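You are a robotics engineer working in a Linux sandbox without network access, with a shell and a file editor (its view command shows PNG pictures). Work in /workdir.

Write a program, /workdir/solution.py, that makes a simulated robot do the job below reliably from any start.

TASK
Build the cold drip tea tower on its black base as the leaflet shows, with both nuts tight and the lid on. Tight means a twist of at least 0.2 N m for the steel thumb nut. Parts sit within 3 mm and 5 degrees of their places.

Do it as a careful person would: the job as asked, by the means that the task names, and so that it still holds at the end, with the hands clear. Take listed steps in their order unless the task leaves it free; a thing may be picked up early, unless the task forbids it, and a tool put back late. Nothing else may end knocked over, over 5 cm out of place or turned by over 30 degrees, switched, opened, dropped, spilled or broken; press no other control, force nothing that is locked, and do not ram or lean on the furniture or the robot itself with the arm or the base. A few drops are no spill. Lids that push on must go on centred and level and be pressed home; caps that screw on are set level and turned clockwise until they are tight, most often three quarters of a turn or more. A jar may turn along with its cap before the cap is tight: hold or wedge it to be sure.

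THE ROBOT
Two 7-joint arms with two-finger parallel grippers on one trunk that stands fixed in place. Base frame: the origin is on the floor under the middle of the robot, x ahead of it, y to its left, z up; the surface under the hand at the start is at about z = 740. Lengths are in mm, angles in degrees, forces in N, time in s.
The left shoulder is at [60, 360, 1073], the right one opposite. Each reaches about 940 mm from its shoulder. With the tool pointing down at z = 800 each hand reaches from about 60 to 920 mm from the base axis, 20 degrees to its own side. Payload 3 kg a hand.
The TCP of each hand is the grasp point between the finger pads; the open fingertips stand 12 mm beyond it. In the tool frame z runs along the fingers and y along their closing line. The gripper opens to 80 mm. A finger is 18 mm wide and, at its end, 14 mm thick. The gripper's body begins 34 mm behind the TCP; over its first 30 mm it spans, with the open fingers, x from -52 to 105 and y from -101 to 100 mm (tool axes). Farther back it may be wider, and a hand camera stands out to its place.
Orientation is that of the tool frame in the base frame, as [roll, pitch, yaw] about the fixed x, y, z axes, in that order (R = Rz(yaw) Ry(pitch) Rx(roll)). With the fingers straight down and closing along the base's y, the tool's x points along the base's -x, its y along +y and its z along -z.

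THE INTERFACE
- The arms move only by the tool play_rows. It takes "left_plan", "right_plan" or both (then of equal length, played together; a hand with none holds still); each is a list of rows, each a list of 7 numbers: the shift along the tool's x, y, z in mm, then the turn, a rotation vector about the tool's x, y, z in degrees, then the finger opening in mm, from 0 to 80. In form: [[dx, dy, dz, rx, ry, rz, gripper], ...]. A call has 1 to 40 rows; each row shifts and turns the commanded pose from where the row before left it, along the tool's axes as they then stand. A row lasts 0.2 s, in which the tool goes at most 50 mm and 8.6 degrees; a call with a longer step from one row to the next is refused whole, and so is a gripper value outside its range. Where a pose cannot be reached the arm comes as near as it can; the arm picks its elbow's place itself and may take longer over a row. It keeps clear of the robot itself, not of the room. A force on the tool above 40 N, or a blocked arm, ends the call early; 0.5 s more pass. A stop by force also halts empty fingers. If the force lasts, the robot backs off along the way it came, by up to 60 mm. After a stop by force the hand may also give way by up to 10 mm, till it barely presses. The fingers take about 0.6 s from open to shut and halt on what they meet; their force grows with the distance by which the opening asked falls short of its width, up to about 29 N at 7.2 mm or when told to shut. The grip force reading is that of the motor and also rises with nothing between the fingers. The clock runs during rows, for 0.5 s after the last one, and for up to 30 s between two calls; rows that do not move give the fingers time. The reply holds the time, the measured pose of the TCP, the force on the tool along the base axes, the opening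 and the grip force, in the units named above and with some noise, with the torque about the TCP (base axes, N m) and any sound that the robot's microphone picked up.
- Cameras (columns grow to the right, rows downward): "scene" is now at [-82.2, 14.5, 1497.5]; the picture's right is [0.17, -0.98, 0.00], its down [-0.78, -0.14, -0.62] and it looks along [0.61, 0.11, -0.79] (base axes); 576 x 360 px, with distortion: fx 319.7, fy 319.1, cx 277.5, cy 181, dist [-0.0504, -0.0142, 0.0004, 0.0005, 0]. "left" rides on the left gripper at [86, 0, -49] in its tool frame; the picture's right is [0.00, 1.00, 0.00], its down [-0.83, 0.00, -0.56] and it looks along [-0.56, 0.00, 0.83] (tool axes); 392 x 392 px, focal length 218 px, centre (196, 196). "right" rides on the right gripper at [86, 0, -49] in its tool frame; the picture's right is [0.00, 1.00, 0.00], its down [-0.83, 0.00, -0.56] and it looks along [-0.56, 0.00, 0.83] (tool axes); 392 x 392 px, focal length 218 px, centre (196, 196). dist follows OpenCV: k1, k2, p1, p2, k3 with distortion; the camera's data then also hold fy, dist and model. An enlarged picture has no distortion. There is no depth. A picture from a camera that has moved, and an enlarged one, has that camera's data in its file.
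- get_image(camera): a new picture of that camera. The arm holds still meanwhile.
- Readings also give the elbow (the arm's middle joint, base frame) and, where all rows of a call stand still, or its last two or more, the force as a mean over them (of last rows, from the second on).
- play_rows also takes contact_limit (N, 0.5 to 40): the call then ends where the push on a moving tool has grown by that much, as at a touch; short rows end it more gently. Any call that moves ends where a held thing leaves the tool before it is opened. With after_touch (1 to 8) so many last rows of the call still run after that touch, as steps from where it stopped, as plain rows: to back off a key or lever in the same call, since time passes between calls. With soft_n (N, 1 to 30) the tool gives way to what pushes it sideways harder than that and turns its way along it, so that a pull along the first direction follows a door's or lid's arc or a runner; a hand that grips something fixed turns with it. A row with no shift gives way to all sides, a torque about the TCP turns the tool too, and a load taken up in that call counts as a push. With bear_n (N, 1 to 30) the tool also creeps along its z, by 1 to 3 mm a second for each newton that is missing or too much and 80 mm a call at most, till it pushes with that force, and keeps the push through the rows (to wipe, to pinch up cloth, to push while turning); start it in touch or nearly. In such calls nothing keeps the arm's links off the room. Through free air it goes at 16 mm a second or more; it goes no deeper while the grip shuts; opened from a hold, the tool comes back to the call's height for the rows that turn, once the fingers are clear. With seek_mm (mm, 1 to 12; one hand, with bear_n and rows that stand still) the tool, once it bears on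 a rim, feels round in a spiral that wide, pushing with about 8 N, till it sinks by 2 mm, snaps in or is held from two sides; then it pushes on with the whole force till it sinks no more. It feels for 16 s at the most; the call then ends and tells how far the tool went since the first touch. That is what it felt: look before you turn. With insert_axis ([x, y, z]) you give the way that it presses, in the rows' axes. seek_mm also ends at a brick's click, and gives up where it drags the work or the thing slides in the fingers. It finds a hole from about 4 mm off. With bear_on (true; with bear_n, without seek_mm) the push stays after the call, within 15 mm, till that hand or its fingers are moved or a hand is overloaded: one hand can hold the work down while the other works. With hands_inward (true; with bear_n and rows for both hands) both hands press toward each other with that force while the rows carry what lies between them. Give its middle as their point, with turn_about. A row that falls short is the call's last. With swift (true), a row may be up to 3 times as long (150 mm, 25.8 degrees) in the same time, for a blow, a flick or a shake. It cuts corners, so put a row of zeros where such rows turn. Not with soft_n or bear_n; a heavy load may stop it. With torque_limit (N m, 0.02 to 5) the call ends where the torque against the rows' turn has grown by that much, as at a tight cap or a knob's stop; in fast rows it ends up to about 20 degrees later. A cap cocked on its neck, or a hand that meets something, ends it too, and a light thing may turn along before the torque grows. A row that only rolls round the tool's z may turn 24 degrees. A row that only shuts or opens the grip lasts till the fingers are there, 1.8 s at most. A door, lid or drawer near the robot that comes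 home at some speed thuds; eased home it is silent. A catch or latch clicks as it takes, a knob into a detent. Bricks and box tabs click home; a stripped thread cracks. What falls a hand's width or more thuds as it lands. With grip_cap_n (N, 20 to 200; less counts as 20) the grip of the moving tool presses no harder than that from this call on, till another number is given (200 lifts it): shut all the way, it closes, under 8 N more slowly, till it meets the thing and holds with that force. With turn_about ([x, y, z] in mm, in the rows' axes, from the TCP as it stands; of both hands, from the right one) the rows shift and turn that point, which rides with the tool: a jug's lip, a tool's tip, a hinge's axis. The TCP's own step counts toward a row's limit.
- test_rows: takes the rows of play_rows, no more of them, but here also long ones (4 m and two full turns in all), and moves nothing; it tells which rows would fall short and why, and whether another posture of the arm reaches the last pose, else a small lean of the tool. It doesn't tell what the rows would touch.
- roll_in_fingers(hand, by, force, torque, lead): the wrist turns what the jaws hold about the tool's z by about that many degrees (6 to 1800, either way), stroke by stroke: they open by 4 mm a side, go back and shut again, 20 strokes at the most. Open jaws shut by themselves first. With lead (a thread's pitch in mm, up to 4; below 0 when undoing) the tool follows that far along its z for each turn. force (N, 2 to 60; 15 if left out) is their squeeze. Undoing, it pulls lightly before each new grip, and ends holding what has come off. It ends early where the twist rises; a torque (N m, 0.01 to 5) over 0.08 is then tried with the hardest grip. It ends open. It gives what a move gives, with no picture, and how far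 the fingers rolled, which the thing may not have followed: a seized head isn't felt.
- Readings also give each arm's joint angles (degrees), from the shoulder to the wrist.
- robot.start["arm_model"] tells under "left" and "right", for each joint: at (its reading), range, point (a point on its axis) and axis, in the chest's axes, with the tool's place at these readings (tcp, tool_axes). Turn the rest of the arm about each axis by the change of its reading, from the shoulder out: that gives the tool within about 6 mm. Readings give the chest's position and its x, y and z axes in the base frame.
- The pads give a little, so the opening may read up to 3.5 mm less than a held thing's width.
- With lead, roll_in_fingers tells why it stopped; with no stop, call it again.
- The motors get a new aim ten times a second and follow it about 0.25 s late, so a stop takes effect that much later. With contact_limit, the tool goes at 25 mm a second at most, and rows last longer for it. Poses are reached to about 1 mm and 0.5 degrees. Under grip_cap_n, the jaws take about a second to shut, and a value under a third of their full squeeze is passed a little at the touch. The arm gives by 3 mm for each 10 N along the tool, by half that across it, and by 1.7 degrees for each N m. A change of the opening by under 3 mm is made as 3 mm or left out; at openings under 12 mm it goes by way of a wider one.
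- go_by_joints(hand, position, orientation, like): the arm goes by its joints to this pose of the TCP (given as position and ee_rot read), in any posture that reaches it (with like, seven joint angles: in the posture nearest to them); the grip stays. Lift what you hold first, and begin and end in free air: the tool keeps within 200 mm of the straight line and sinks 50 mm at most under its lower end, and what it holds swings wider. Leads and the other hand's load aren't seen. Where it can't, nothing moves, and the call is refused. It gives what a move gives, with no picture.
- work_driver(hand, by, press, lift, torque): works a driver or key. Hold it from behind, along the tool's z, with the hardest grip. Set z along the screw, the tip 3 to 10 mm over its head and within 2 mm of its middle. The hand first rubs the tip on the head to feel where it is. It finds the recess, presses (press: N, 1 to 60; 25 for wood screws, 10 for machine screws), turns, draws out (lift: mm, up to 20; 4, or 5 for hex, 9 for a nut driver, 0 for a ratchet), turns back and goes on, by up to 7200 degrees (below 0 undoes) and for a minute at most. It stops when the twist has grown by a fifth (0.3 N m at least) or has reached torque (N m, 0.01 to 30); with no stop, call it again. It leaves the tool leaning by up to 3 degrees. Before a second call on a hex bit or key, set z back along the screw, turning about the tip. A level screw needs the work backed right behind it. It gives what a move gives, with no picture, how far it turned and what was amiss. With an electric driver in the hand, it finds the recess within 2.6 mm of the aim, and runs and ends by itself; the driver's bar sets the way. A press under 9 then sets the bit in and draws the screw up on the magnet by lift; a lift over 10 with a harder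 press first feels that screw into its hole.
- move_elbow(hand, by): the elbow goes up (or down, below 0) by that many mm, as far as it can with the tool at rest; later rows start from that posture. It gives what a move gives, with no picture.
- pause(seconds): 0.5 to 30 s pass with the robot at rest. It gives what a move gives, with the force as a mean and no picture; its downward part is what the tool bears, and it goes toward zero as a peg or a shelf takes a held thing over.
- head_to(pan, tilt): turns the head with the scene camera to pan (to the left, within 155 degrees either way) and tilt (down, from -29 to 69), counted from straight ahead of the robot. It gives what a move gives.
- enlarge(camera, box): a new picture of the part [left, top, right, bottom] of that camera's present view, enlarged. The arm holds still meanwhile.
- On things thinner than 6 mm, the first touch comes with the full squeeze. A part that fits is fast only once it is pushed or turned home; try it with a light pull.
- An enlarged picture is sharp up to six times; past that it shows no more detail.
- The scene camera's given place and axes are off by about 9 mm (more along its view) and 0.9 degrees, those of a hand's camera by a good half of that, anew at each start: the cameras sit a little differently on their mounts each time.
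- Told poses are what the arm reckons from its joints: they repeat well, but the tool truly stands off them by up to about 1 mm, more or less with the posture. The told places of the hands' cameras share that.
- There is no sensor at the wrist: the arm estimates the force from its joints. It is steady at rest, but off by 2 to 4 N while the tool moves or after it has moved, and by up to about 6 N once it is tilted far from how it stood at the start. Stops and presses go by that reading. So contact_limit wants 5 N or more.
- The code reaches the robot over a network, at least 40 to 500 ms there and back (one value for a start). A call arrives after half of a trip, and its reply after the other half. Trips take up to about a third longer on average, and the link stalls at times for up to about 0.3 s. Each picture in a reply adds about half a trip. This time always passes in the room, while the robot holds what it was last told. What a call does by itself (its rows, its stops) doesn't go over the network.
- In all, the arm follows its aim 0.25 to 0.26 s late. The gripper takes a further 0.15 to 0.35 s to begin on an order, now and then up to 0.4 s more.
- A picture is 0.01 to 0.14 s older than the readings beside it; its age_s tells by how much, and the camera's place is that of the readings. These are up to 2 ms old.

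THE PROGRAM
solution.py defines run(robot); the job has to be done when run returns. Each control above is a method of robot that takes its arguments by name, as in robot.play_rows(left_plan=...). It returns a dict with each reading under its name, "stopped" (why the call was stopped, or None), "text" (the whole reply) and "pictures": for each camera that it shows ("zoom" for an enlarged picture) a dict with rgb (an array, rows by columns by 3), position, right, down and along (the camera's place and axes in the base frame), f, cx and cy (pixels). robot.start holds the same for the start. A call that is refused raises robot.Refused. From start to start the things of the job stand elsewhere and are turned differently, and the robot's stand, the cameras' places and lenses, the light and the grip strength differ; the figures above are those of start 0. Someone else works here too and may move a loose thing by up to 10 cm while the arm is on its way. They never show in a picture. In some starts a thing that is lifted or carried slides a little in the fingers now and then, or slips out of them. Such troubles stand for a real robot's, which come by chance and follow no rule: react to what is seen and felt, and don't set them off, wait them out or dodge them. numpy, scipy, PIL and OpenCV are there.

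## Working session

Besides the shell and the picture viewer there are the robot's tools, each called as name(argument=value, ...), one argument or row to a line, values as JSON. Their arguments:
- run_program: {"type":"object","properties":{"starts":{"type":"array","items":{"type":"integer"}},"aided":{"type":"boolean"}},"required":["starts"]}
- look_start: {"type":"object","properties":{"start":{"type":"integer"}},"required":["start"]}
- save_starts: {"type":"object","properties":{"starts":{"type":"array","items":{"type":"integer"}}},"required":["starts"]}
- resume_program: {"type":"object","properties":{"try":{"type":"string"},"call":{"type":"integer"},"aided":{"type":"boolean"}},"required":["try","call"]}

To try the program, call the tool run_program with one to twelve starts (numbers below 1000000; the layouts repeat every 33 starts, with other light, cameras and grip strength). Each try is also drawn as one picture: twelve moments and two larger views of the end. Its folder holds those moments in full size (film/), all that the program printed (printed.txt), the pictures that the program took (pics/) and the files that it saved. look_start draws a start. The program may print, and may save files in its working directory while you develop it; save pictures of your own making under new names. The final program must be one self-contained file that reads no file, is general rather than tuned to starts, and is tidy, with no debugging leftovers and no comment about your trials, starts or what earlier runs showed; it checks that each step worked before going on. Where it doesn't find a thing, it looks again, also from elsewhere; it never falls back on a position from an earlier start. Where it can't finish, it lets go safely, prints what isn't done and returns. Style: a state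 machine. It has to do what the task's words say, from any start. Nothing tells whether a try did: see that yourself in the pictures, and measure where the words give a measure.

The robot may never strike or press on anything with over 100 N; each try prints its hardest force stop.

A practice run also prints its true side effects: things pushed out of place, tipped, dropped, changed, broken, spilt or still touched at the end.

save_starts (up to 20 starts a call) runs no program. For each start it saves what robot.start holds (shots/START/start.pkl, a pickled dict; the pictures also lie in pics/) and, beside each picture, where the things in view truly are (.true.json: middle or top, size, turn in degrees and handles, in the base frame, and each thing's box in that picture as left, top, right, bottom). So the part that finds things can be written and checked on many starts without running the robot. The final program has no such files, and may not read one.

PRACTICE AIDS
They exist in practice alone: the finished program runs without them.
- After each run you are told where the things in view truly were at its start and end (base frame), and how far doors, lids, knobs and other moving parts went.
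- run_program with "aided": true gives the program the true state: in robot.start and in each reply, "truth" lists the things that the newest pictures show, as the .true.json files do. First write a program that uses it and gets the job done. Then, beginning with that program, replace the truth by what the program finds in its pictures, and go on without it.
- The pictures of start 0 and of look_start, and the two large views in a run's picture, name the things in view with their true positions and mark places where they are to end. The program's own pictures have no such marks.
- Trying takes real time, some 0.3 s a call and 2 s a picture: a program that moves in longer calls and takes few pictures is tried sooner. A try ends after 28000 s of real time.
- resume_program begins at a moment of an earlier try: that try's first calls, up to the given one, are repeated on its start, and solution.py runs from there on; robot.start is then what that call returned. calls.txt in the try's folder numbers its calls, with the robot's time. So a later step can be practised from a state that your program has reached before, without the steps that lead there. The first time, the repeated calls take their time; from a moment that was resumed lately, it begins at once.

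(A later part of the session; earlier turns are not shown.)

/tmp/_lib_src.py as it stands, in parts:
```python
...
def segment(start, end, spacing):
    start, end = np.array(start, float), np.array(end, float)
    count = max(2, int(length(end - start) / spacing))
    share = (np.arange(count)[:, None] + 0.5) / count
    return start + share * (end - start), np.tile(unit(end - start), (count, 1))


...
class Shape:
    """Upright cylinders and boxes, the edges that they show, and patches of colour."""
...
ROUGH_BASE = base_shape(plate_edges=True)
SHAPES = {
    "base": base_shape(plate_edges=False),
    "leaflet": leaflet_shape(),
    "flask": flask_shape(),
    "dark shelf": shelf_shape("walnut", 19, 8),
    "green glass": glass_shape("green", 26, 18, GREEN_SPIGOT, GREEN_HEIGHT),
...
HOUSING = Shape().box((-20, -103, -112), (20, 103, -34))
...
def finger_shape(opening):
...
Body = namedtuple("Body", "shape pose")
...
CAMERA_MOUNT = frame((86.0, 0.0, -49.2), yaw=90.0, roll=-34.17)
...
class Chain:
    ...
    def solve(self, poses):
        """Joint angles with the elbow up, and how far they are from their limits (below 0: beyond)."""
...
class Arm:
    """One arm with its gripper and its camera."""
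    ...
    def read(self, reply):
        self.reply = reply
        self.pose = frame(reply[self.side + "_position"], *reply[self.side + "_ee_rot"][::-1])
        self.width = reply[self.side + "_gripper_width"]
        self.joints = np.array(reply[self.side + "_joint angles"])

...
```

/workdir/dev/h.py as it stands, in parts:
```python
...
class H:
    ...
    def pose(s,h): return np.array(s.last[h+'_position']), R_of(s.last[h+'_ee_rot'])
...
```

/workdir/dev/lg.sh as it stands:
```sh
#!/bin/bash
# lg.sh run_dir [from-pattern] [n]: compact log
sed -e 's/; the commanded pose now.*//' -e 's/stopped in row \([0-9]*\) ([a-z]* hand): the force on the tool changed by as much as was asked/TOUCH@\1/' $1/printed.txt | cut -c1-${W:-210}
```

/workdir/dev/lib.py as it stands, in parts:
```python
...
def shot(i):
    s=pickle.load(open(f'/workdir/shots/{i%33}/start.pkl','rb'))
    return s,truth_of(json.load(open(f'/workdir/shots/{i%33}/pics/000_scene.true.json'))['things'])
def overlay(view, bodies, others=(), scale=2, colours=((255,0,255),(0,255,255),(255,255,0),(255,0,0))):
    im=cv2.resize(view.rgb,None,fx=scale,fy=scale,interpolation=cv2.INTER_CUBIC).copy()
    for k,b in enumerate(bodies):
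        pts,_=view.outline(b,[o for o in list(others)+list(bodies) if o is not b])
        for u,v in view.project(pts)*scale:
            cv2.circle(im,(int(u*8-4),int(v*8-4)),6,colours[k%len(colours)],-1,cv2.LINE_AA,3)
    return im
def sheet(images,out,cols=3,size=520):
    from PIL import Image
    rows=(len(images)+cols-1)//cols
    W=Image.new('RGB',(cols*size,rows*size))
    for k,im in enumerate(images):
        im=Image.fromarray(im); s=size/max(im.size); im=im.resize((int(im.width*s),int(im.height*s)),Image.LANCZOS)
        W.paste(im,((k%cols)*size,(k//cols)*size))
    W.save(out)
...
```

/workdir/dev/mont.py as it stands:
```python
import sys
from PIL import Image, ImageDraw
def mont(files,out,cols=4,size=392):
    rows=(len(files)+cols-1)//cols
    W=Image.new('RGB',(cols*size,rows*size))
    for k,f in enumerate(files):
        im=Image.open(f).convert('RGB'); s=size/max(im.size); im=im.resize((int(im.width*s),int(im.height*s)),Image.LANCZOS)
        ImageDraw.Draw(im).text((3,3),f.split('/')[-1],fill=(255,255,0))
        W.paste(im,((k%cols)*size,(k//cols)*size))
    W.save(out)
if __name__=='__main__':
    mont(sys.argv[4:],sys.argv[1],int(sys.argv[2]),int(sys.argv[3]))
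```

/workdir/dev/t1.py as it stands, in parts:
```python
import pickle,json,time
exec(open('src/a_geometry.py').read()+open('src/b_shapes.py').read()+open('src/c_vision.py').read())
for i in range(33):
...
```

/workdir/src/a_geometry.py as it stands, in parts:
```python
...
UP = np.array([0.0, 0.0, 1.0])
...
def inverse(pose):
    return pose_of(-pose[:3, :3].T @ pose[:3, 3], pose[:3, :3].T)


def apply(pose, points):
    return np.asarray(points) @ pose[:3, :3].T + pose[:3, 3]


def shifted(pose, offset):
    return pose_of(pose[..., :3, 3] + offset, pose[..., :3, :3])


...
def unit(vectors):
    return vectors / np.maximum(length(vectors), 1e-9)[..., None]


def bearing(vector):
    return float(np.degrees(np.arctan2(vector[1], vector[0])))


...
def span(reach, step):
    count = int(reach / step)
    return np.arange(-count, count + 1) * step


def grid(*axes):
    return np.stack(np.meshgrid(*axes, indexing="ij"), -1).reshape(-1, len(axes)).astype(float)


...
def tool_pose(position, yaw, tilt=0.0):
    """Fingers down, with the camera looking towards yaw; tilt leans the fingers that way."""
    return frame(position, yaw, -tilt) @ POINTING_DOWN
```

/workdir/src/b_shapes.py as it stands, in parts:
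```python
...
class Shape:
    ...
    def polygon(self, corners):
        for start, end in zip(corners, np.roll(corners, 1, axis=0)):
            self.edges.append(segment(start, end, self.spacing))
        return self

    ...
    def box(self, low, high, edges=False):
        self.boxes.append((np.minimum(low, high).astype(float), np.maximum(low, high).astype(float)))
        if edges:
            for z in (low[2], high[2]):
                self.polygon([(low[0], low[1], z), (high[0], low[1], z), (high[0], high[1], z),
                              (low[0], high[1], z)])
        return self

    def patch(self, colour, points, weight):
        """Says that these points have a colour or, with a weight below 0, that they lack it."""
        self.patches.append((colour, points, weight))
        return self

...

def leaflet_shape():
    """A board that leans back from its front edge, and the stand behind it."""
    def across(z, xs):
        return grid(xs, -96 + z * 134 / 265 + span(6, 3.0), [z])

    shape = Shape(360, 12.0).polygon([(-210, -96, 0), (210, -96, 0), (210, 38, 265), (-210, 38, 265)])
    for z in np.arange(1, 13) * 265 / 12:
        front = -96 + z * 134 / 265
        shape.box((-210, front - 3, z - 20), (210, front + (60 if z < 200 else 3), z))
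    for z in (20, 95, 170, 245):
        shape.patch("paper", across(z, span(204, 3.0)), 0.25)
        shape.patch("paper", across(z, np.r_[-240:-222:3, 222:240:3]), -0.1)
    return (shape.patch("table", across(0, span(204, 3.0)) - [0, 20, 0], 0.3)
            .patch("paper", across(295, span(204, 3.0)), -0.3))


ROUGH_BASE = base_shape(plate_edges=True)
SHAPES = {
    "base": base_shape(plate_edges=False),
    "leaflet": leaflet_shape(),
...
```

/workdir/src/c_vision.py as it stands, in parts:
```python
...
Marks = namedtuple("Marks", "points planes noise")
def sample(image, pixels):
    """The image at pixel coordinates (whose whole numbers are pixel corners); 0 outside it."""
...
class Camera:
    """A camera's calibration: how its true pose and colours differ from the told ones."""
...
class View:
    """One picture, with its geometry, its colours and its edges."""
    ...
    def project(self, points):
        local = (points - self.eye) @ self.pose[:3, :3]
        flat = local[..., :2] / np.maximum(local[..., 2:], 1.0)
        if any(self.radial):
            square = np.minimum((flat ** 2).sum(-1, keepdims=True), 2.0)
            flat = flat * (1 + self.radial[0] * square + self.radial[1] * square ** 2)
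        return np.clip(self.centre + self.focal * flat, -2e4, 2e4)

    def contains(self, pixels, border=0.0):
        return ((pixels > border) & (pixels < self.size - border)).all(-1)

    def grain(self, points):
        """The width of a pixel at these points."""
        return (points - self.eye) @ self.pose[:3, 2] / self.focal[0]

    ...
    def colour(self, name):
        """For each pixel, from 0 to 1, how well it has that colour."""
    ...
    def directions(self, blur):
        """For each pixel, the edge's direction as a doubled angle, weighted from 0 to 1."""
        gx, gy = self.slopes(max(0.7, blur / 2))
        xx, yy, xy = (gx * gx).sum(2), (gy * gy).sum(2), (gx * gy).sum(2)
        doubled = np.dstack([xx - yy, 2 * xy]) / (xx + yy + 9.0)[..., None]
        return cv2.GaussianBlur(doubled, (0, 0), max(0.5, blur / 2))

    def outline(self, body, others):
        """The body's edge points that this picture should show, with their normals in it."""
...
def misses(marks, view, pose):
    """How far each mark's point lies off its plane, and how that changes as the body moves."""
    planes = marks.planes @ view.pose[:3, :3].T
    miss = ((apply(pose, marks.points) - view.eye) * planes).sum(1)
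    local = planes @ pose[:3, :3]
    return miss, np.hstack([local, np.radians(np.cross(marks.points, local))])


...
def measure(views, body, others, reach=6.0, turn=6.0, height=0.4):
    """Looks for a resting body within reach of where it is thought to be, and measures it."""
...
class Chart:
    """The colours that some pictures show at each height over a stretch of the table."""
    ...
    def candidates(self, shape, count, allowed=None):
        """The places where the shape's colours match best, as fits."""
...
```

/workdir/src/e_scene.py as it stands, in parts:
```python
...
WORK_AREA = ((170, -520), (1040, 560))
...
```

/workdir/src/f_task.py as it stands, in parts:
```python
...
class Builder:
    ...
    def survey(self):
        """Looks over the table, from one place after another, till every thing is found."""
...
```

```bash
cd /workdir && dev/lg.sh runs/010_start0 | grep -v '  rows' | head -90; ls runs/010_start0 | head -50
```

```text
[   0.0 c0] STATE park flask cpu 0 pics 0
[  13.5 c4] STATE find_base flask cpu 0 pics 0
[  15.0 c6] STATE calibrate flask cpu 1 pics 1
[  19.9 c8]   sight_base q 0.59
[  25.9 c10]   sight_base q 0.7
[  25.9 c10]   calibrate 1 [453.3  180.86 740.  ] yaw 7.52 lean 0.00 miss 0.54 [-0.01  4.28 -6.51] [0.95 0.03 0.02]
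[  31.0 c12]   calibrate 2 [459.94 181.39 740.  ] yaw 7.00 lean 0.00 miss 0.56 [ 5.9   2.44 -6.7 ] [ 0.7   0.11 -0.1 ]
[  38.3 c14]   calibrate 3 [459.64 181.62 740.  ] yaw 6.98 lean 0.00 miss 0.63 [ 5.94  2.39 -6.97] [0.65 0.03 0.01]
[  43.3 c16]   calibrate 4 [459.66 181.84 740.  ] yaw 6.71 lean 0.00 miss 0.66 [ 6.77  2.03 -7.15] [ 0.59 -0.11  0.16]
[  57.5 c19]   sight_base q 0.69
[  57.5 c19]   calibrate 1 [461.44 181.48 740.  ] yaw 7.53 lean 0.00 miss 0.64 [ 0.01 -2.57  3.78] [ 0.21 -0.07 -0.05]
[  63.3 c21]   calibrate 2 [458.43 181.33 740.  ] yaw 7.90 lean 0.00 miss 0.75 [ 1.36 -6.26  3.95] [-0.06  0.12 -0.14]
[  68.0 c23]   calibrate 3 [458.96 180.99 740.  ] yaw 7.47 lean 0.00 miss 0.73 [ 1.84 -6.8   3.95] [-0.09  0.02  0.13]
[  75.3 c25]   calibrate 4 [458.95 181.41 740.  ] yaw 7.79 lean 0.00 miss 0.73 [ 0.26 -6.68  4.09] [-0.11  0.26 -0.19]
[  80.2 c27]   calibrate 5 [458.93 181.42 740.  ] yaw 7.79 lean 0.00 miss 0.73 [ 0.32 -6.69  3.95] [-0.11  0.25 -0.17]
[  80.2 c27] STATE survey flask cpu 5 pics 11
[  99.5 c38]   find blue glass True [275.22 248.09 739.73] yaw 0.00 lean 0.00 | truth-est [-0.22 -3.09  0.27] yaw -36.0 tilt 0
[  99.5 c38]   find green glass False  
[  99.5 c38]   find flask False  
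[  99.5 c38]   find pale shelf True [797.18 -15.11 740.83] yaw 13.04 lean 0.00 | truth-est [ 2.82  4.11 -0.83] yaw -167.0 tilt 0
[  99.5 c38]   find dark shelf True [626.1  153.63 740.11] yaw 95.26 lean 0.00 | truth-est [ 0.9   2.37 -0.11] yaw 96.0 tilt 0
[  99.5 c38]   find lid True [510.72 -11.14 740.21] yaw 0.00 lean 0.00 | truth-est [ 2.28  1.14 -0.21] yaw 109.0 tilt 0
[  99.5 c38]   find sieve True [293.35 129.06 739.12] yaw 0.00 lean 0.00 | truth-est [ 1.65 -2.06  0.88] yaw -129.0 tilt 0
[  99.5 c38]   find first nut True [430.48  51.99 740.01] yaw 10.29 lean 0.00 | truth-est [ 1.52  0.01 -0.01] yaw 73.0 tilt 0
[  99.5 c38]   find second nut True [716.35 170.16 740.43] yaw 14.42 lean 0.00 | truth-est [ 0.65  1.84 -0.43] yaw -129.0 tilt 0
[  99.5 c38]   leaflet [597.39 490.73 740.01] yaw 6.53 lean 0.00 
[ 143.6 c50]   find green glass False  
[ 143.6 c50]   find flask False  
[ 143.6 c50]   leaflet [597.39 490.73 740.01] yaw 6.53 lean 0.00 | truth-est [83.61 -1.73  0.49] yaw 3.0 tilt 0
[ 171.6 c62]   find green glass False  
[ 171.6 c62]   find flask False  
[ 171.6 c62]   leaflet [597.39 490.73 740.01] yaw 6.53 lean 0.00 
[ 204.5 c74]   find green glass False  
[ 204.5 c74]   find flask False  
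[ 204.5 c74]   leaflet [597.39 490.73 740.01] yaw 6.53 lean 0.00 | truth-est [83.61 -1.73  0.49] yaw 3.0 tilt 0
[ 239.7 c86]   find green glass False  
[ 239.7 c86]   find flask False  
[ 239.7 c86]   leaflet [597.39 490.73 740.01] yaw 6.53 lean 0.00 
flask, survey: the flask is not seen
[ 239.7 c86] STATE recover flask cpu 51 pics 51
[ 239.7 c86] STATE survey flask cpu 51 pics 51
[ 274.7 c98]   find green glass False  
[ 274.7 c98]   find flask False  
[ 274.7 c98]   leaflet [597.39 490.73 740.01] yaw 6.53 lean 0.00 
[ 306.6 c110]   find green glass False  
[ 306.6 c110]   find flask False  
[ 306.6 c110]   leaflet [597.39 490.73 740.01] yaw 6.53 lean 0.00 | truth-est [83.61 -1.73  0.49] yaw 3.0 tilt 0
[ 333.4 c122]   find green glass False  
[ 333.4 c122]   find flask False  
[ 333.4 c122]   leaflet [597.39 490.73 740.01] yaw 6.53 lean 0.00 
[ 366.0 c134]   find green glass False  
[ 366.0 c134]   find flask False  
[ 366.0 c134]   leaflet [597.39 490.73 740.01] yaw 6.53 lean 0.00 | truth-est [83.61 -1.73  0.49] yaw 3.0 tilt 0
[ 403.0 c146]   find green glass False  
[ 403.0 c146]   find flask False  
[ 403.0 c146]   leaflet [597.39 490.73 740.01] yaw 6.53 lean 0.00 
flask, survey: the flask is not seen
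[ 403.0 c146] STATE recover flask cpu 87 pics 91
[ 403.0 c146] STATE survey flask cpu 87 pics 91
[ 439.5 c158]   find green glass False  
[ 439.5 c158]   find flask True [665.2  316.99 739.82] yaw -0.00 lean 0.00 | truth-est [-0.2   2.01  0.18] yaw 128.0 tilt 0
[ 439.5 c158]   leaflet [597.39 490.73 740.01] yaw 6.53 lean 0.00 
[ 471.9 c170]   find green glass False  
[ 471.9 c170]   leaflet [597.39 490.73 740.01] yaw 6.53 lean 0.00 | truth-est [83.61 -1.73  0.49] yaw 3.0 tilt 0
[ 497.4 c182]   find green glass False  
[ 497.4 c182]   leaflet [597.39 490.73 740.01] yaw 6.53 lean 0.00 
[ 527.2 c194]   find green glass False  
[ 527.2 c194]   leaflet [597.39 490.73 740.01] yaw 6.53 lean 0.00 | truth-est [83.61 -1.73  0.49] yaw 3.0 tilt 0
[ 559.6 c206]   find green glass False  
[ 559.6 c206]   leaflet [597.39 490.73 740.01] yaw 6.53 lean 0.00 
[ 559.6 c206] STATE choose flask cpu 108 pics 131
[ 559.6 c206]   choose flask left direct w 56 tilt 0 gap 19 ease 60 [665.2  316.99 787.82]
[ 559.6 c206] STATE approach flask cpu 109 pics 131
[ 580.8 c210]   measure flask q 0.70 col 0.65 [664.98 318.11 739.12] yaw -0.00 lean 0.00 moved [-0.22  1.12 -0.7 ] | truth-est [0.02 0.89 0.88] yaw 128.0 tilt 0
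[ 580.8 c210] STATE grasp flask cpu 109 pics 132
[ 585.5 c213]   measure flask q 0.77 col 0.80 [665.08 318.31 740.14] yaw -0.00 lean 0.01 moved [0.11 0.19 1.02] | truth-est [-0.09  0.69 -0.14] yaw 128.0 tilt 0
[ 591.0 c216]   measure flask q 0.78 col 0.88 [664.98 318.01 739.97] yaw 0.00 lean 0.03 moved [-0.1  -0.3  -0.17] | truth-est [0.   0.98 0.03] yaw 128.0 tilt 0
[ 595.2 c218] STATE carry flask cpu 109 pics 134
[ 600.0 c220]   held flask q 0.72 foot [-0.79  1.78 46.83] moved [-0.43  1.65 -0.19] turn [-0.04 -0.27 -0.01] | truth-est [-0.59  1.27 -0.68] yaw 147.0 tilt 0
[ 600.0 c220]   measure base q 0.76 col 0.86 [460.69 180.11 740.03] yaw 6.66 lean 0.00 moved [ 1.76 -1.31  0.03] | truth-est [-1.69  0.88 -0.03] yaw 8.0 tilt 0
[ 600.0 c220] STATE insert flask cpu 110 pics 135
[ 613.7 c224]   held flask q 0.70 foot [ 0.69  1.96 46.64] moved [ 1.48  0.18 -0.19] turn [ 0.03  0.7  -0.03] | truth-est [-1.96  1.04 -0.66] yaw 146.0 tilt 0
[ 613.7 c224]   adjust base [460.56 180.36 740.13] yaw 6.69 lean 0.00 moved [-0.13  0.24  0.09]
[ 620.4 c226]   sink True foot 24.2 entry 31.5 seat 24.0 off [ 0.24 -0.06] F [-1.3, 1.2, 1.3]
[ 620.4 c226] STATE release flask cpu 110 pics 136
[ 626.7 c228] STATE check flask cpu 110 pics 136
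[ 626.7 c229]   measure flask q 0.80 col 0.00 [460.58 179.99 764.08] yaw 16.69 lean 0.01 moved [ 0.02 -0.37 -0.05] | truth-est [-1.59  1.01 -0.08] yaw 146.0 tilt 0
The flask is in place.
[ 626.7 c229] STATE choose dark shelf cpu 110 pics 137
[ 626.7 c229]   choose dark shelf left relay w 58 tilt 18 gap 37 ease 53 [631.12  94.21 757.43]
calls.txt
d004_survey.pkl
d005_survey.pkl
d006_survey.pkl
d007_survey.pkl
d008_survey.pkl
d009_survey.pkl
d010_survey.pkl
d011_survey.pkl
d012_survey.pkl
d013_survey.pkl
d014_survey.pkl
d015_survey.pkl
d016_survey.pkl
d017_survey.pkl
d018_survey.pkl
d019_measure.pkl
d020_measure.pkl
d021_measure.pkl
d022_held.pkl
d023_measure.pkl
d024_held.pkl
d026_measure.pkl
d027_measure.pkl
d028_measure.pkl
d029_measure.pkl
d030_held.pkl
d031_held.pkl
d032_measure.pkl
d033_measure.pkl
d034_measure.pkl
d035_measure.pkl
d036_held.pkl
d037_measure.pkl
d038_held.pkl
d039_measure.pkl
d040_held.pkl
d041_held.pkl
d042_measure.pkl
d043_survey.pkl
d044_survey.pkl
d045_survey.pkl
d046_survey.pkl
d047_survey.pkl
d048_survey.pkl
d049_survey.pkl
d050_survey.pkl
d051_survey.pkl
d052_survey.pkl
d053_survey.pkl
```

```bash
cd /workdir && cat >> dev/lib.py <<'EOF'
def unpack(d):
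    cam=Camera(); cam.mount=d['mount']; cam.tints=list(d['tints'])
    t=d['told']; v=View(dict(rgb=d['rgb'],right=t[:3,0],down=t[:3,1],along=t[:3,2],position=t[:3,3],f=d['focal'][0],cx=d['centre'][0],cy=d['centre'][1]),cam)
    v.nominal=d['nominal']; v.pose=v.nominal@cam.mount; v.eye=v.pose[:3,3]; v.tool=d['tool']
    v.riders=[Body(s,inverse(CAMERA_MOUNT)) for s in (HOUSING,finger_shape(round(d['width'])))]
    return v
def load(f):
    d=pickle.load(open(f,'rb')); d['views']=[unpack(v) for v in d['views']]; return d
EOF
cat > dev/t8.py <<'EOF'
exec(open('/workdir/dev/lib.py').read())
d=load('runs/010_start0/d008_survey.pkl'); s,T=shot(0)
print(len(d['views']))
ims=[]
for v in d['views']:
    b=Body(SHAPES['leaflet'],T['leaflet'])
    if len(v.outline(b,[])[0])>10 or v.contains(v.project(T['leaflet'][:3,3]+100*UP)): ims.append(overlay(v,[b,Body(SHAPES['leaflet'],d['places']['leaflet'])],scale=1))
print(len(ims)); sheet(ims[:16],'v/a.png',4,400)
EOF
python3 dev/t8.py; cat shots/0/pics/000_scene.true.json | python3 -c "import json,sys; [print(t) for t in json.load(sys.stdin)['things'] if 'leaflet' in t['name']]"
```

```text
40
12
{'name': 'tea tower leaflet', 'centre': [681.0, 489.0, 873.0], 'size': [420.0, 193.0, 265.0], 'yaw': 3.0, 'tilt': 0, 'foot_top_z': [740.0, 1005.0], 'box': [112, 53, 224, 174]}
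```

View /workdir/v/a.png

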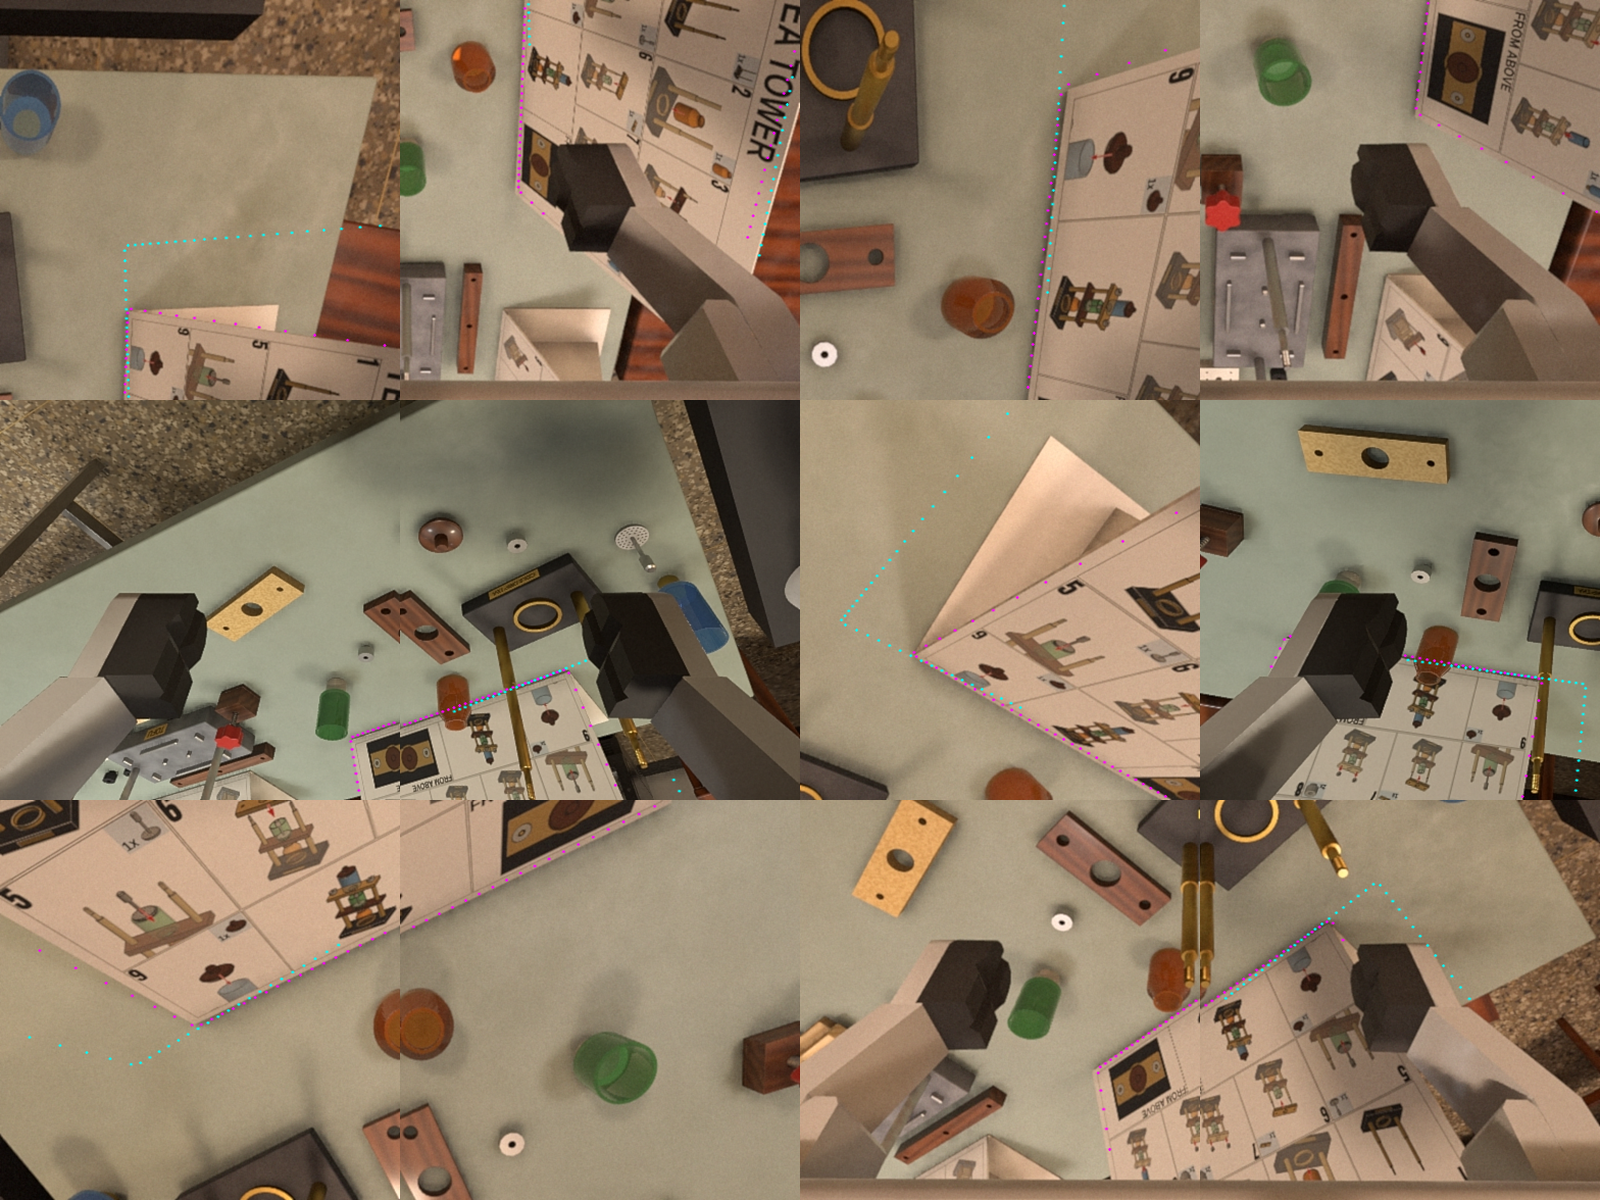

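```bash
cd /workdir && cat > dev/t8.py <<'EOF'
exec(open('/workdir/dev/lib.py').read())
for f,n in (('runs/010_start0/d008_survey.pkl',0),('runs/010_start3',3),('runs/010_start16',16)):
    if not f.endswith('pkl'): f=sorted(glob.glob(f+'/*survey.pkl'),key=os.path.getsize)[-1]
    d=load(f); s,T=shot(n); print(f,len(d['views']))
    fields=[v.directions(3.0) for v in d['views']]
    def score(a,b):
        sh=Shape(360,6.0); sh.edges.append(segment(a,b,6.0)); tot=0; cnt=0
        for v,fl in zip(d['views'],fields):
            p,nn=v.outline(Body(sh,T['leaflet']),[])
            if len(p):
                se=sample(fl,v.project(p)); nx,ny=nn.T; tot+=se[:,0]@(nx*nx-ny*ny)+se[:,1]@(2*nx*ny); cnt+=len(p)
        return tot/max(cnt,1),cnt
    print(' front',[(y,round(score((-200,y,1),(200,y,1))[0],2)) for y in range(-102,-86,2)])
    for z in (255,260,265,270):
        print(' top',z,[(y,round(score((-200,y,z),(200,y,z))[0],2)) for y in range(26,70,4)],score((-200,40,z),(200,40,z))[1])
    for x in (-214,-210,-206,206,210,214):
        print(' side',x,[(y,round(score((x,-94,0),(x,y,265))[0],2)) for y in range(26,70,6)])
    print(' back',[(y,round(score((-200,y,1),(-120,y,1))[0],2)) for y in range(86,104,2)])
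    if n==0:
        for name in ('green glass','flask'):
            others=[Body(SHAPES[k],p) for k,p in d['places'].items() if k!=name]
            for r in Chart(d['views'][:8],others,*WORK_AREA).candidates(SHAPES[name],3):
                print(name,r.pose[:3,3],r.quality,T[name][:3,3],measure(d['views'][:8],Body(SHAPES[name],r.pose),others,9.0).quality)
            for k,v in enumerate(d['views']):
                if len(v.outline(Body(SHAPES[name],T[name]),others)[0])>80:
                    f=measure([v],Body(SHAPES[name],T[name]),others,9.0); print('   view',k,round(f.quality,2),f.pose[:3,3]-T[name][:3,3])
EOF
python3 dev/t8.py
```

```text
runs/010_start0/d008_survey.pkl 40
 front [(-102, np.float64(0.69)), (-100, np.float64(0.72)), (-98, np.float64(0.74)), (-96, np.float64(0.73)), (-94, np.float64(0.68)), (-92, np.float64(0.62)), (-90, np.float64(0.56)), (-88, np.float64(0.5))]
 top 255 [(26, np.float64(0.34)), (30, np.float64(0.1)), (34, np.float64(-0.24)), (38, np.float64(-0.24)), (42, np.float64(-0.29)), (46, np.float64(-0.3)), (50, np.float64(-0.04)), (54, np.float64(0.21)), (58, np.float64(0.52)), (62, np.float64(0.94)), (66, np.float64(0.19))] 41
 top 260 [(26, np.float64(0.03)), (30, np.float64(-0.25)), (34, np.float64(-0.24)), (38, np.float64(-0.29)), (42, np.float64(-0.26)), (46, np.float64(-0.0)), (50, np.float64(0.19)), (54, np.float64(0.69)), (58, np.float64(0.91)), (62, np.float64(-0.13)), (66, np.float64(-0.46))] 35
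 top 265 [(26, np.float64(-0.24)), (30, np.float64(-0.22)), (34, np.float64(-0.33)), (38, np.float64(-0.19)), (42, np.float64(0.08)), (46, np.float64(0.19)), (50, np.float64(0.85)), (54, np.float64(0.8)), (58, np.float64(-0.36)), (62, np.float64(-0.45)), (66, np.float64(-0.46))] 31
 top 270 [(26, np.float64(-0.22)), (30, np.float64(-0.33)), (34, np.float64(-0.16)), (38, np.float64(0.12)), (42, np.float64(0.27)), (46, np.float64(0.92)), (50, np.float64(0.53)), (54, np.float64(-0.46)), (58, np.float64(-0.48)), (62, np.float64(-0.47)), (66, np.float64(-0.46))] 28
 side -214 [(26, np.float64(0.47)), (32, np.float64(0.49)), (38, np.float64(0.5)), (44, np.float64(0.43)), (50, np.float64(0.4)), (56, np.float64(0.39)), (62, np.float64(0.4)), (68, np.float64(0.42))]
 side -210 [(26, np.float64(0.58)), (32, np.float64(0.56)), (38, np.float64(0.56)), (44, np.float64(0.58)), (50, np.float64(0.56)), (56, np.float64(0.54)), (62, np.float64(0.54)), (68, np.float64(0.53))]
 side -206 [(26, np.float64(0.46)), (32, np.float64(0.52)), (38, np.float64(0.56)), (44, np.float64(0.6)), (50, np.float64(0.69)), (56, np.float64(0.66)), (62, np.float64(0.59)), (68, np.float64(0.57))]
 side 206 [(26, np.float64(0.44)), (32, np.float64(0.41)), (38, np.float64(0.39)), (44, np.float64(0.36)), (50, np.float64(0.32)), (56, np.float64(0.28)), (62, np.float64(0.22)), (68, np.float64(0.16))]
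 side 210 [(26, np.float64(0.44)), (32, np.float64(0.46)), (38, np.float64(0.47)), (44, np.float64(0.47)), (50, np.float64(0.47)), (56, np.float64(0.46)), (62, np.float64(0.43)), (68, np.float64(0.38))]
 side 214 [(26, np.float64(0.32)), (32, np.float64(0.36)), (38, np.float64(0.39)), (44, np.float64(0.42)), (50, np.float64(0.42)), (56, np.float64(0.41)), (62, np.float64(0.43)), (68, np.float64(0.43))]
 back [(86, np.float64(-0.04)), (88, np.float64(-0.0)), (90, np.float64(0.02)), (92, np.float64(0.1)), (94, np.float64(0.3)), (96, np.float64(0.43)), (98, np.float64(0.34)), (100, np.float64(0.22)), (102, np.float64(0.16))]
green glass [814. 228. 740.] 0.8246238231658936 [815. 232. 740.] 0.3311036789297659
green glass [836. 242. 740.] 0.5226384401321411 [815. 232. 740.] 0.08153078202995008
green glass [790. 218. 740.] 0.48984187841415405 [815. 232. 740.] 0.14357262103505844
   view 3 0.53 [ 0.34  0.96 -0.13]
   view 5 0.53 [-0.35 -3.88 -0.02]
   view 7 0.57 [ 0.24 -6.14 -0.02]
   view 11 0.65 [ 0.29  3.09 -0.08]
   view 15 0.54 [ 0.29 -1.14 -0.29]
   view 17 0.6 [-1.16  1.57 -0.06]
   view 23 0.5 [ 0.62 -6.   -0.17]
   view 30 0.69 [-0.36 -2.31 -0.3 ]
   view 37 0.41 [ 3.04 -5.3  -0.1 ]
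flask [658. 312. 740.] 0.7240375876426697 [665. 319. 740.] 0.44591029023746703
flask [634. 302. 740.] 0.4288262724876404 [665. 319. 740.] 0.17277486910994763
flask [682. 322. 740.] 0.40144503116607666 [665. 319. 740.] 0.3007915567282322
   view 7 0.54 [ 0.38 -2.26 -0.15]
   view 14 0.7 [ 1.74  1.41 -0.36]
   view 19 0.48 [-1.23  1.65 -0.17]
   view 22 0.8 [ 1.35 -3.1  -0.02]
   view 23 0.66 [-0.32 -2.15 -0.18]
   view 25 0.54 [-0.97  4.4  -0.23]
   view 28 0.84 [ 1.17  0.02 -0.02]
   view 30 0.82 [ 1.05  0.15 -0.18]
   view 37 0.53 [ 2.66 -1.59 -0.11]
runs/010_start3/d075_survey.pkl 40
 front [(-102, np.float64(0.71)), (-100, np.float64(0.76)), (-98, np.float64(0.77)), (-96, np.float64(0.77)), (-94, np.float64(0.74)), (-92, np.float64(0.68)), (-90, np.float64(0.62)), (-88, np.float64(0.58))]
 top 255 [(26, np.float64(0.28)), (30, np.float64(0.16)), (34, np.float64(0.21)), (38, np.float64(0.11)), (42, np.float64(0.13)), (46, np.float64(0.03)), (50, np.float64(0.27)), (54, np.float64(0.48)), (58, np.float64(0.24)), (62, np.float64(0.19)), (66, np.float64(0.04))] 172
 top 260 [(26, np.float64(0.18)), (30, np.float64(0.19)), (34, np.float64(0.19)), (38, np.float64(0.07)), (42, np.float64(0.14)), (46, np.float64(0.1)), (50, np.float64(0.33)), (54, np.float64(0.62)), (58, np.float64(0.37)), (62, np.float64(0.2)), (66, np.float64(-0.18))] 167
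 top 265 [(26, np.float64(0.2)), (30, np.float64(0.25)), (34, np.float64(0.18)), (38, np.float64(0.12)), (42, np.float64(0.19)), (46, np.float64(0.17)), (50, np.float64(0.31)), (54, np.float64(0.85)), (58, np.float64(0.44)), (62, np.float64(-0.21)), (66, np.float64(-0.28))] 158
 top 270 [(26, np.float64(0.26)), (30, np.float64(0.3)), (34, np.float64(0.15)), (38, np.float64(0.07)), (42, np.float64(0.18)), (46, np.float64(0.36)), (50, np.float64(0.46)), (54, np.float64(0.65)), (58, np.float64(0.25)), (62, np.float64(-0.27)), (66, np.float64(-0.27))] 150
 side -214 [(26, np.float64(0.42)), (32, np.float64(0.42)), (38, np.float64(0.44)), (44, np.float64(0.46)), (50, np.float64(0.5)), (56, np.float64(0.41)), (62, np.float64(0.38)), (68, np.float64(0.35))]
 side -210 [(26, np.float64(0.47)), (32, np.float64(0.46)), (38, np.float64(0.49)), (44, np.float64(0.54)), (50, np.float64(0.59)), (56, np.float64(0.51)), (62, np.float64(0.41)), (68, np.float64(0.37))]
 side -206 [(26, np.float64(0.41)), (32, np.float64(0.39)), (38, np.float64(0.4)), (44, np.float64(0.4)), (50, np.float64(0.41)), (56, np.float64(0.43)), (62, np.float64(0.42)), (68, np.float64(0.44))]
 side 206 [(26, np.float64(0.42)), (32, np.float64(0.48)), (38, np.float64(0.54)), (44, np.float64(0.59)), (50, np.float64(0.63)), (56, np.float64(0.59)), (62, np.float64(0.49)), (68, np.float64(0.43))]
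 side 210 [(26, np.float64(0.29)), (32, np.float64(0.37)), (38, np.float64(0.45)), (44, np.float64(0.54)), (50, np.float64(0.62)), (56, np.float64(0.68)), (62, np.float64(0.62)), (68, np.float64(0.56))]
 side 214 [(26, np.float64(0.15)), (32, np.float64(0.2)), (38, np.float64(0.26)), (44, np.float64(0.33)), (50, np.float64(0.42)), (56, np.float64(0.54)), (62, np.float64(0.58)), (68, np.float64(0.54))]
 back [(86, np.float64(0.09)), (88, np.float64(0.05)), (90, np.float64(0.06)), (92, np.float64(0.27)), (94, np.float64(0.53)), (96, np.float64(0.57)), (98, np.float64(0.41)), (100, np.float64(0.28)), (102, np.float64(0.16))]
runs/010_start16/d054_survey.pkl 8
 front [(-102, np.float64(0.62)), (-100, np.float64(0.63)), (-98, np.float64(0.66)), (-96, np.float64(0.68)), (-94, np.float64(0.68)), (-92, np.float64(0.65)), (-90, np.float64(0.62)), (-88, np.float64(0.57))]
 top 255 [(26, np.float64(0.56)), (30, np.float64(0.27)), (34, np.float64(-0.08)), (38, np.float64(-0.27)), (42, np.float64(-0.29)), (46, np.float64(-0.36)), (50, np.float64(-0.19)), (54, np.float64(0.13)), (58, np.float64(0.32)), (62, np.float64(0.61)), (66, np.float64(0.91))] 34
 top 260 [(26, np.float64(0.26)), (30, np.float64(-0.08)), (34, np.float64(-0.28)), (38, np.float64(-0.3)), (42, np.float64(-0.35)), (46, np.float64(-0.1)), (50, np.float64(0.24)), (54, np.float64(0.26)), (58, np.float64(0.73)), (62, np.float64(0.85)), (66, np.float64(-0.16))] 33
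 top 265 [(26, np.float64(-0.07)), (30, np.float64(-0.28)), (34, np.float64(-0.32)), (38, np.float64(-0.37)), (42, np.float64(-0.12)), (46, np.float64(0.3)), (50, np.float64(0.25)), (54, np.float64(0.82)), (58, np.float64(0.72)), (62, np.float64(-0.26)), (66, np.float64(-0.3))] 32
 top 270 [(26, np.float64(-0.28)), (30, np.float64(-0.33)), (34, np.float64(-0.38)), (38, np.float64(-0.07)), (42, np.float64(0.37)), (46, np.float64(0.25)), (50, np.float64(0.89)), (54, np.float64(0.51)), (58, np.float64(-0.27)), (62, np.float64(-0.29)), (66, np.float64(-0.35))] 31
 side -214 [(26, np.float64(0.6)), (32, np.float64(0.55)), (38, np.float64(0.45)), (44, np.float64(0.33)), (50, np.float64(0.23)), (56, np.float64(0.13)), (62, np.float64(0.09)), (68, np.float64(0.1))]
 side -210 [(26, np.float64(0.46)), (32, np.float64(0.5)), (38, np.float64(0.58)), (44, np.float64(0.69)), (50, np.float64(0.74)), (56, np.float64(0.73)), (62, np.float64(0.65)), (68, np.float64(0.56))]
 side -206 [(26, np.float64(0.55)), (32, np.float64(0.51)), (38, np.float64(0.43)), (44, np.float64(0.33)), (50, np.float64(0.29)), (56, np.float64(0.3)), (62, np.float64(0.37)), (68, np.float64(0.48))]
 side 206 [(26, np.float64(0.33)), (32, np.float64(0.38)), (38, np.float64(0.49)), (44, np.float64(0.53)), (50, np.float64(0.44)), (56, np.float64(0.38)), (62, np.float64(0.3)), (68, np.float64(0.23))]
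 side 210 [(26, np.float64(0.3)), (32, np.float64(0.36)), (38, np.float64(0.46)), (44, np.float64(0.6)), (50, np.float64(0.6)), (56, np.float64(0.47)), (62, np.float64(0.42)), (68, np.float64(0.35))]
 side 214 [(26, np.float64(0.18)), (32, np.float64(0.24)), (38, np.float64(0.31)), (44, np.float64(0.46)), (50, np.float64(0.62)), (56, np.float64(0.6)), (62, np.float64(0.48)), (68, np.float64(0.44))]
 back [(86, np.float64(0.25)), (88, np.float64(0.15)), (90, np.float64(0.05)), (92, np.float64(0.1)), (94, np.float64(0.28)), (96, np.float64(0.44)), (98, np.float64(0.48)), (100, np.float64(0.39)), (102, np.float64(0.22))]
```

```bash
cd /workdir && ls runs/010_start0/o00* runs/010_start0/pics | head -30; python3 dev/mont.py v/a.png 3 600 runs/010_start0/o00[1-3]*.jpg
```

```text
runs/010_start0/o001_sight.jpg
runs/010_start0/o002_sight.jpg
runs/010_start0/o003_sight.jpg

runs/010_start0/pics:
000_left.json
000_left.png
000_right.json
000_right.png
000_scene.json
000_scene.png
008_scene.json
008_scene.png
010_left.json
010_left.png
013_left.json
013_left.png
016_zoom.json
016_zoom.png
019_zoom.json
019_zoom.png
021_zoom.json
021_zoom.png
027_right.json
027_right.png
030_zoom.json
030_zoom.png
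032_zoom.json
032_zoom.png
035_zoom.json
```

View /workdir/v/a.png

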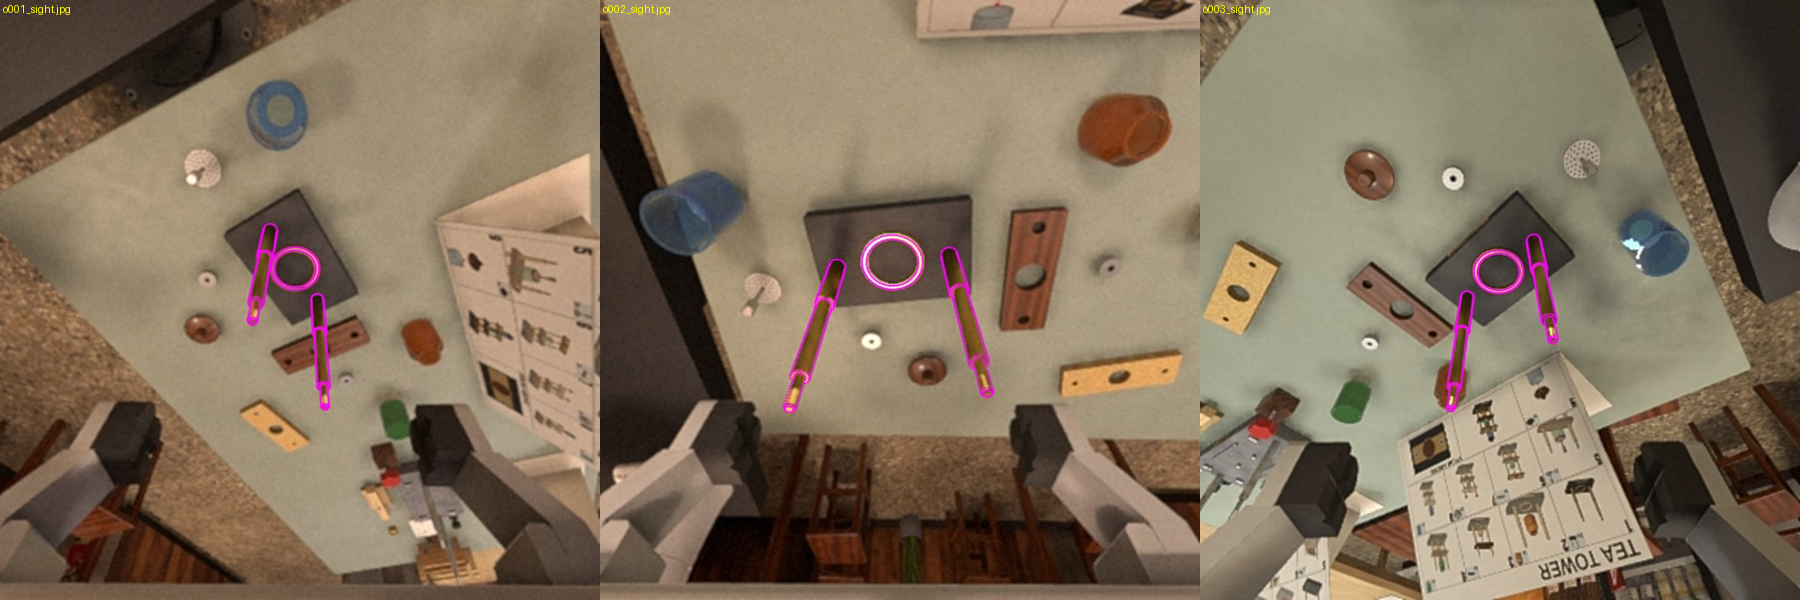

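```bash
cd /workdir && cat > dev/t9.py <<'EOF'
exec(open('/workdir/dev/lib.py').read())
class R:
    def __init__(s,st): s.start=st
def views(arm,base,spec):
    middle,found=base[:3,3]+105*UP,[]
    outwards=bearing(middle-arm.chain.shoulder)
    for twist,height,aside,down in spec:
        poses=[]
        for share,tilt in itertools.product((1.0,0.75,0.5),(0,10,20)):
            pose=tool_pose((0,0,height),outwards+share*twist*arm.chain.sense,tilt)
            camera=pose@CAMERA_MOUNT
            ray=camera[:3,:3]@[aside*arm.chain.sense,down,1]
            poses.append(shifted(pose,middle-camera[:3,3]-ray*(middle[2]-camera[2,3])/ray[2]))
        found+=[p for p,e in zip(poses,arm.chain.solve(np.array(poses))[1]) if e>8][:1]
    return found
def cov(poses,base,arm_err):
    spread=np.array([8.0,8.0,8.0,0.8,0.8,0.8,50.0,50.0,10.0]); normal=np.diag(spread**-2); vis=[]
    for tool in poses:
        c=tool@CAMERA_MOUNT
        v=View(dict(rgb=np.zeros((392,392,3),np.uint8),right=c[:3,0],down=c[:3,1],along=c[:3,2],position=c[:3,3],f=218.3,cx=196,cy=196),Camera())
        v.riders=[Body(s,inverse(CAMERA_MOUNT)) for s in (HOUSING,finger_shape(80))]
        p,n=v.outline(Body(SHAPES['base'],base),[]); px=v.project(p); vis.append(len(p)/len(SHAPES['base'].outline(apply(inverse(base),v.eye))[0]))
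        zoom=392/np.clip(np.ptp(v.project(apply(base,ROUGH_BASE.corners*1.15)),axis=0).max()*1.1+8,66,392)
        rays=(px-196)/218.3; planes=unit(np.column_stack([n,-(n*rays).sum(1)]))
        noise=np.hypot(0.3*v.grain(p)/zoom,0.08); w=1/(noise**2*4)*0.5
        m=Marks(apply(inverse(base),p),planes,noise); miss,change=misses(m,v,base)
        local=apply(inverse(v.pose)@base,m.points); own=-np.hstack([m.planes,np.radians(np.cross(local,m.planes))])
        col=np.hstack([own,change[:,[0,1,5]],own*arm_err]); blk=col.T@(col*w[:,None])
        normal+=blk[:9,:9]-blk[:9,9:]@np.linalg.inv(blk[9:,9:]+np.eye(6))@blk[9:,:9]
    C=np.linalg.inv(normal)
    tcp=inverse(CAMERA_MOUNT)[:3,3]
    J=np.hstack([np.eye(3),np.radians(np.cross(np.eye(3),tcp)).T]); J=CAMERA_MOUNT[:3,:3]@J
    Rr=CAMERA_MOUNT[:3,:3]
    return np.r_[np.sqrt(np.diag(J@C[:6,:6]@J.T)),np.sqrt(np.diag(Rr@C[3:6,3:6]@Rr.T)),len(poses),min(vis)]
specs={'old':[(0,1130,0,0),(65,1050,0,0),(125,1090,0,0),(-5,1050,0,0),(-70,1090,0,0)],
 'a':[(0,1130,0,0),(65,1050,0.4,-0.2),(125,1090,-0.4,-0.2),(-5,1050,-0.4,-0.2),(-70,1090,0.4,-0.2)],
 'b':[(0,1130,0,0),(0,1080,0.55,-0.3),(0,1080,-0.55,-0.3),(65,1050,0,-0.4),(125,1070,0,0),(-70,1070,0,-0.2)],
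 'c':[(0,1130,0,0),(-70,1070,0.5,-0.3),(-30,1070,-0.5,-0.3),(30,1050,0,-0.45),(90,1070,0.5,-0.3),(125,1070,-0.5,-0.3)],
 'd':[(0,1130,0,0),(-70,1070,-0.5,-0.3),(-30,1070,0.5,-0.3),(30,1050,0,-0.45),(90,1070,-0.5,-0.3),(125,1070,0.5,-0.3)],
 'e':[(0,1150,0,0.0),(-70,1050,0,-0.4),(-20,1110,0.55,-0.25),(-20,1110,-0.55,-0.25),(60,1050,0,-0.4),(120,1050,0,-0.4)],
 }
for k,spec in specs.items():
    out=[]
    for i in range(0,33,3):
        s,T=shot(i)
        for side in ('left','right'):
            arm=Arm(R(s),side); out.append(cov(views(arm,T['base'],spec),T['base'],np.array([.3,.3,.3,.06,.06,.06])))
    out=np.array(out); print(k,'mean',out.mean(0),'worst',out.max(0)[:6],out.min(0)[6:])
EOF
python3 dev/t9.py
```

```text
old mean [0.2  0.78 0.17 0.03 0.03 0.4  5.   1.  ] worst [0.2  0.8  0.17 0.03 0.03 0.41] [5. 1.]
a mean [0.18 0.2  0.17 0.03 0.03 0.09 5.   0.94] worst [0.2  0.2  0.18 0.03 0.03 0.09] [5.  0.9]
b mean [0.18 0.19 0.16 0.03 0.03 0.09 6.   0.84] worst [0.18 0.19 0.17 0.03 0.03 0.09] [6.   0.83]
c mean [0.17 0.18 0.16 0.03 0.03 0.07 6.   0.89] worst [0.2  0.18 0.19 0.03 0.03 0.08] [6.   0.85]
d mean [0.18 0.18 0.17 0.03 0.03 0.07 6.   0.85] worst [0.22 0.23 0.19 0.03 0.03 0.07] [6.   0.85]
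e mean [0.16 0.17 0.16 0.03 0.03 0.08 6.   0.89] worst [0.17 0.17 0.16 0.03 0.03 0.08] [6.   0.85]
```

```bash
cd /workdir && python3 - <<'EOF'
p='src/b_shapes.py'; s=open(p).read()
old=s[s.index("def leaflet_shape():"):s.index("ROUGH_BASE =")]
new='''def leaflet_shape():
    """A board that leans back from its front edge, and the stand behind it."""
    def front(z):
        return -96 + z * 150 / 265

    def across(z, xs):
        return grid(xs, front(z) + span(6, 3.0), [z])

    shape = Shape(360, 12.0).polygon([(-210, -96, 0), (210, -96, 0), (210, 54, 265), (-210, 54, 265)])
    for z in np.arange(1, 13) * 265 / 12:
        shape.box((-210, front(z), z - 22), (210, front(z) + (60 if z < 200 else 3), z))
    for z in (20, 95, 170, 245):
        shape.patch("paper", across(z, span(204, 3.0)), 0.25).patch("table", across(z, span(204, 3.0)), -0.25)
        shape.patch("paper", across(z, np.r_[-240:-222:3, 222:240:3]), -0.1)
    return (shape.patch("table", across(0, span(204, 3.0)) - [0, 20, 0], 0.3)
            .patch("paper", across(295, span(204, 3.0)), -0.3))


'''
s=s.replace(old,new); open(p,'w').write(s)
EOF
cat > dev/t8.py <<'EOF'
exec(open('/workdir/dev/lib.py').read())
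ims=[]
for f,n in (('runs/010_start0/d004_survey.pkl',0),(sorted(glob.glob('runs/010_start3/*survey.pkl'))[0],3),(sorted(glob.glob('runs/010_start16/*survey.pkl'))[0],16)):
    d=load(f); s,T=shot(n); vs=d['views'][:8]
    others=[Body(SHAPES['base'],d['places']['base'])]
    t=time.time(); r=Chart(vs,others,cell=4.0).candidates(SHAPES['leaflet'],1)[0]
    fit=measure(vs,Body(SHAPES['leaflet'],r.pose),others,reach=45.0,turn=7.0)
    print(n,r.quality,r.pose[:3,3]-T['leaflet'][:3,3],bearing(r.pose[:3,0])-bearing(T['leaflet'][:3,0]),fit.quality,fit.pose[:3,3]-T['leaflet'][:3,3],bearing(fit.pose[:3,0])-bearing(T['leaflet'][:3,0]),time.time()-t)
    for v in vs:
        if len(v.outline(Body(SHAPES['leaflet'],T['leaflet']),[])[0])>15:
            ims+=[overlay(v,[Body(SHAPES['leaflet'],T['leaflet']),Body(SHAPES['leaflet'],fit.pose)],scale=1),np.uint8(255*np.dstack([v.colour('paper'),v.colour('table'),0*v.colour('table')]))]
print(len(ims)); sheet(ims[:24],'v/a.png',6,300)
EOF
python3 dev/t8.py
```

```text
0 0.5724475979804993 [-3.  -9.  -0.5] -3.0000000000000004 0.8205128205128205 [ 3.24 -1.74 -0.05] -0.8652472420232451 3.253885269165039
3 0.7472911477088928 [-19.   -4.   -0.5] -2.0 0.4044943820224719 [ 0.79  2.64 -0.48] 0.4791983793283858 3.0954039096832275
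16 0.6638234853744507 [ 1.   1.  -0.5] -3.000000000000032 0.7164179104477612 [1.17 0.08 0.26] -0.6806770466027174 3.261439800262451
18
```

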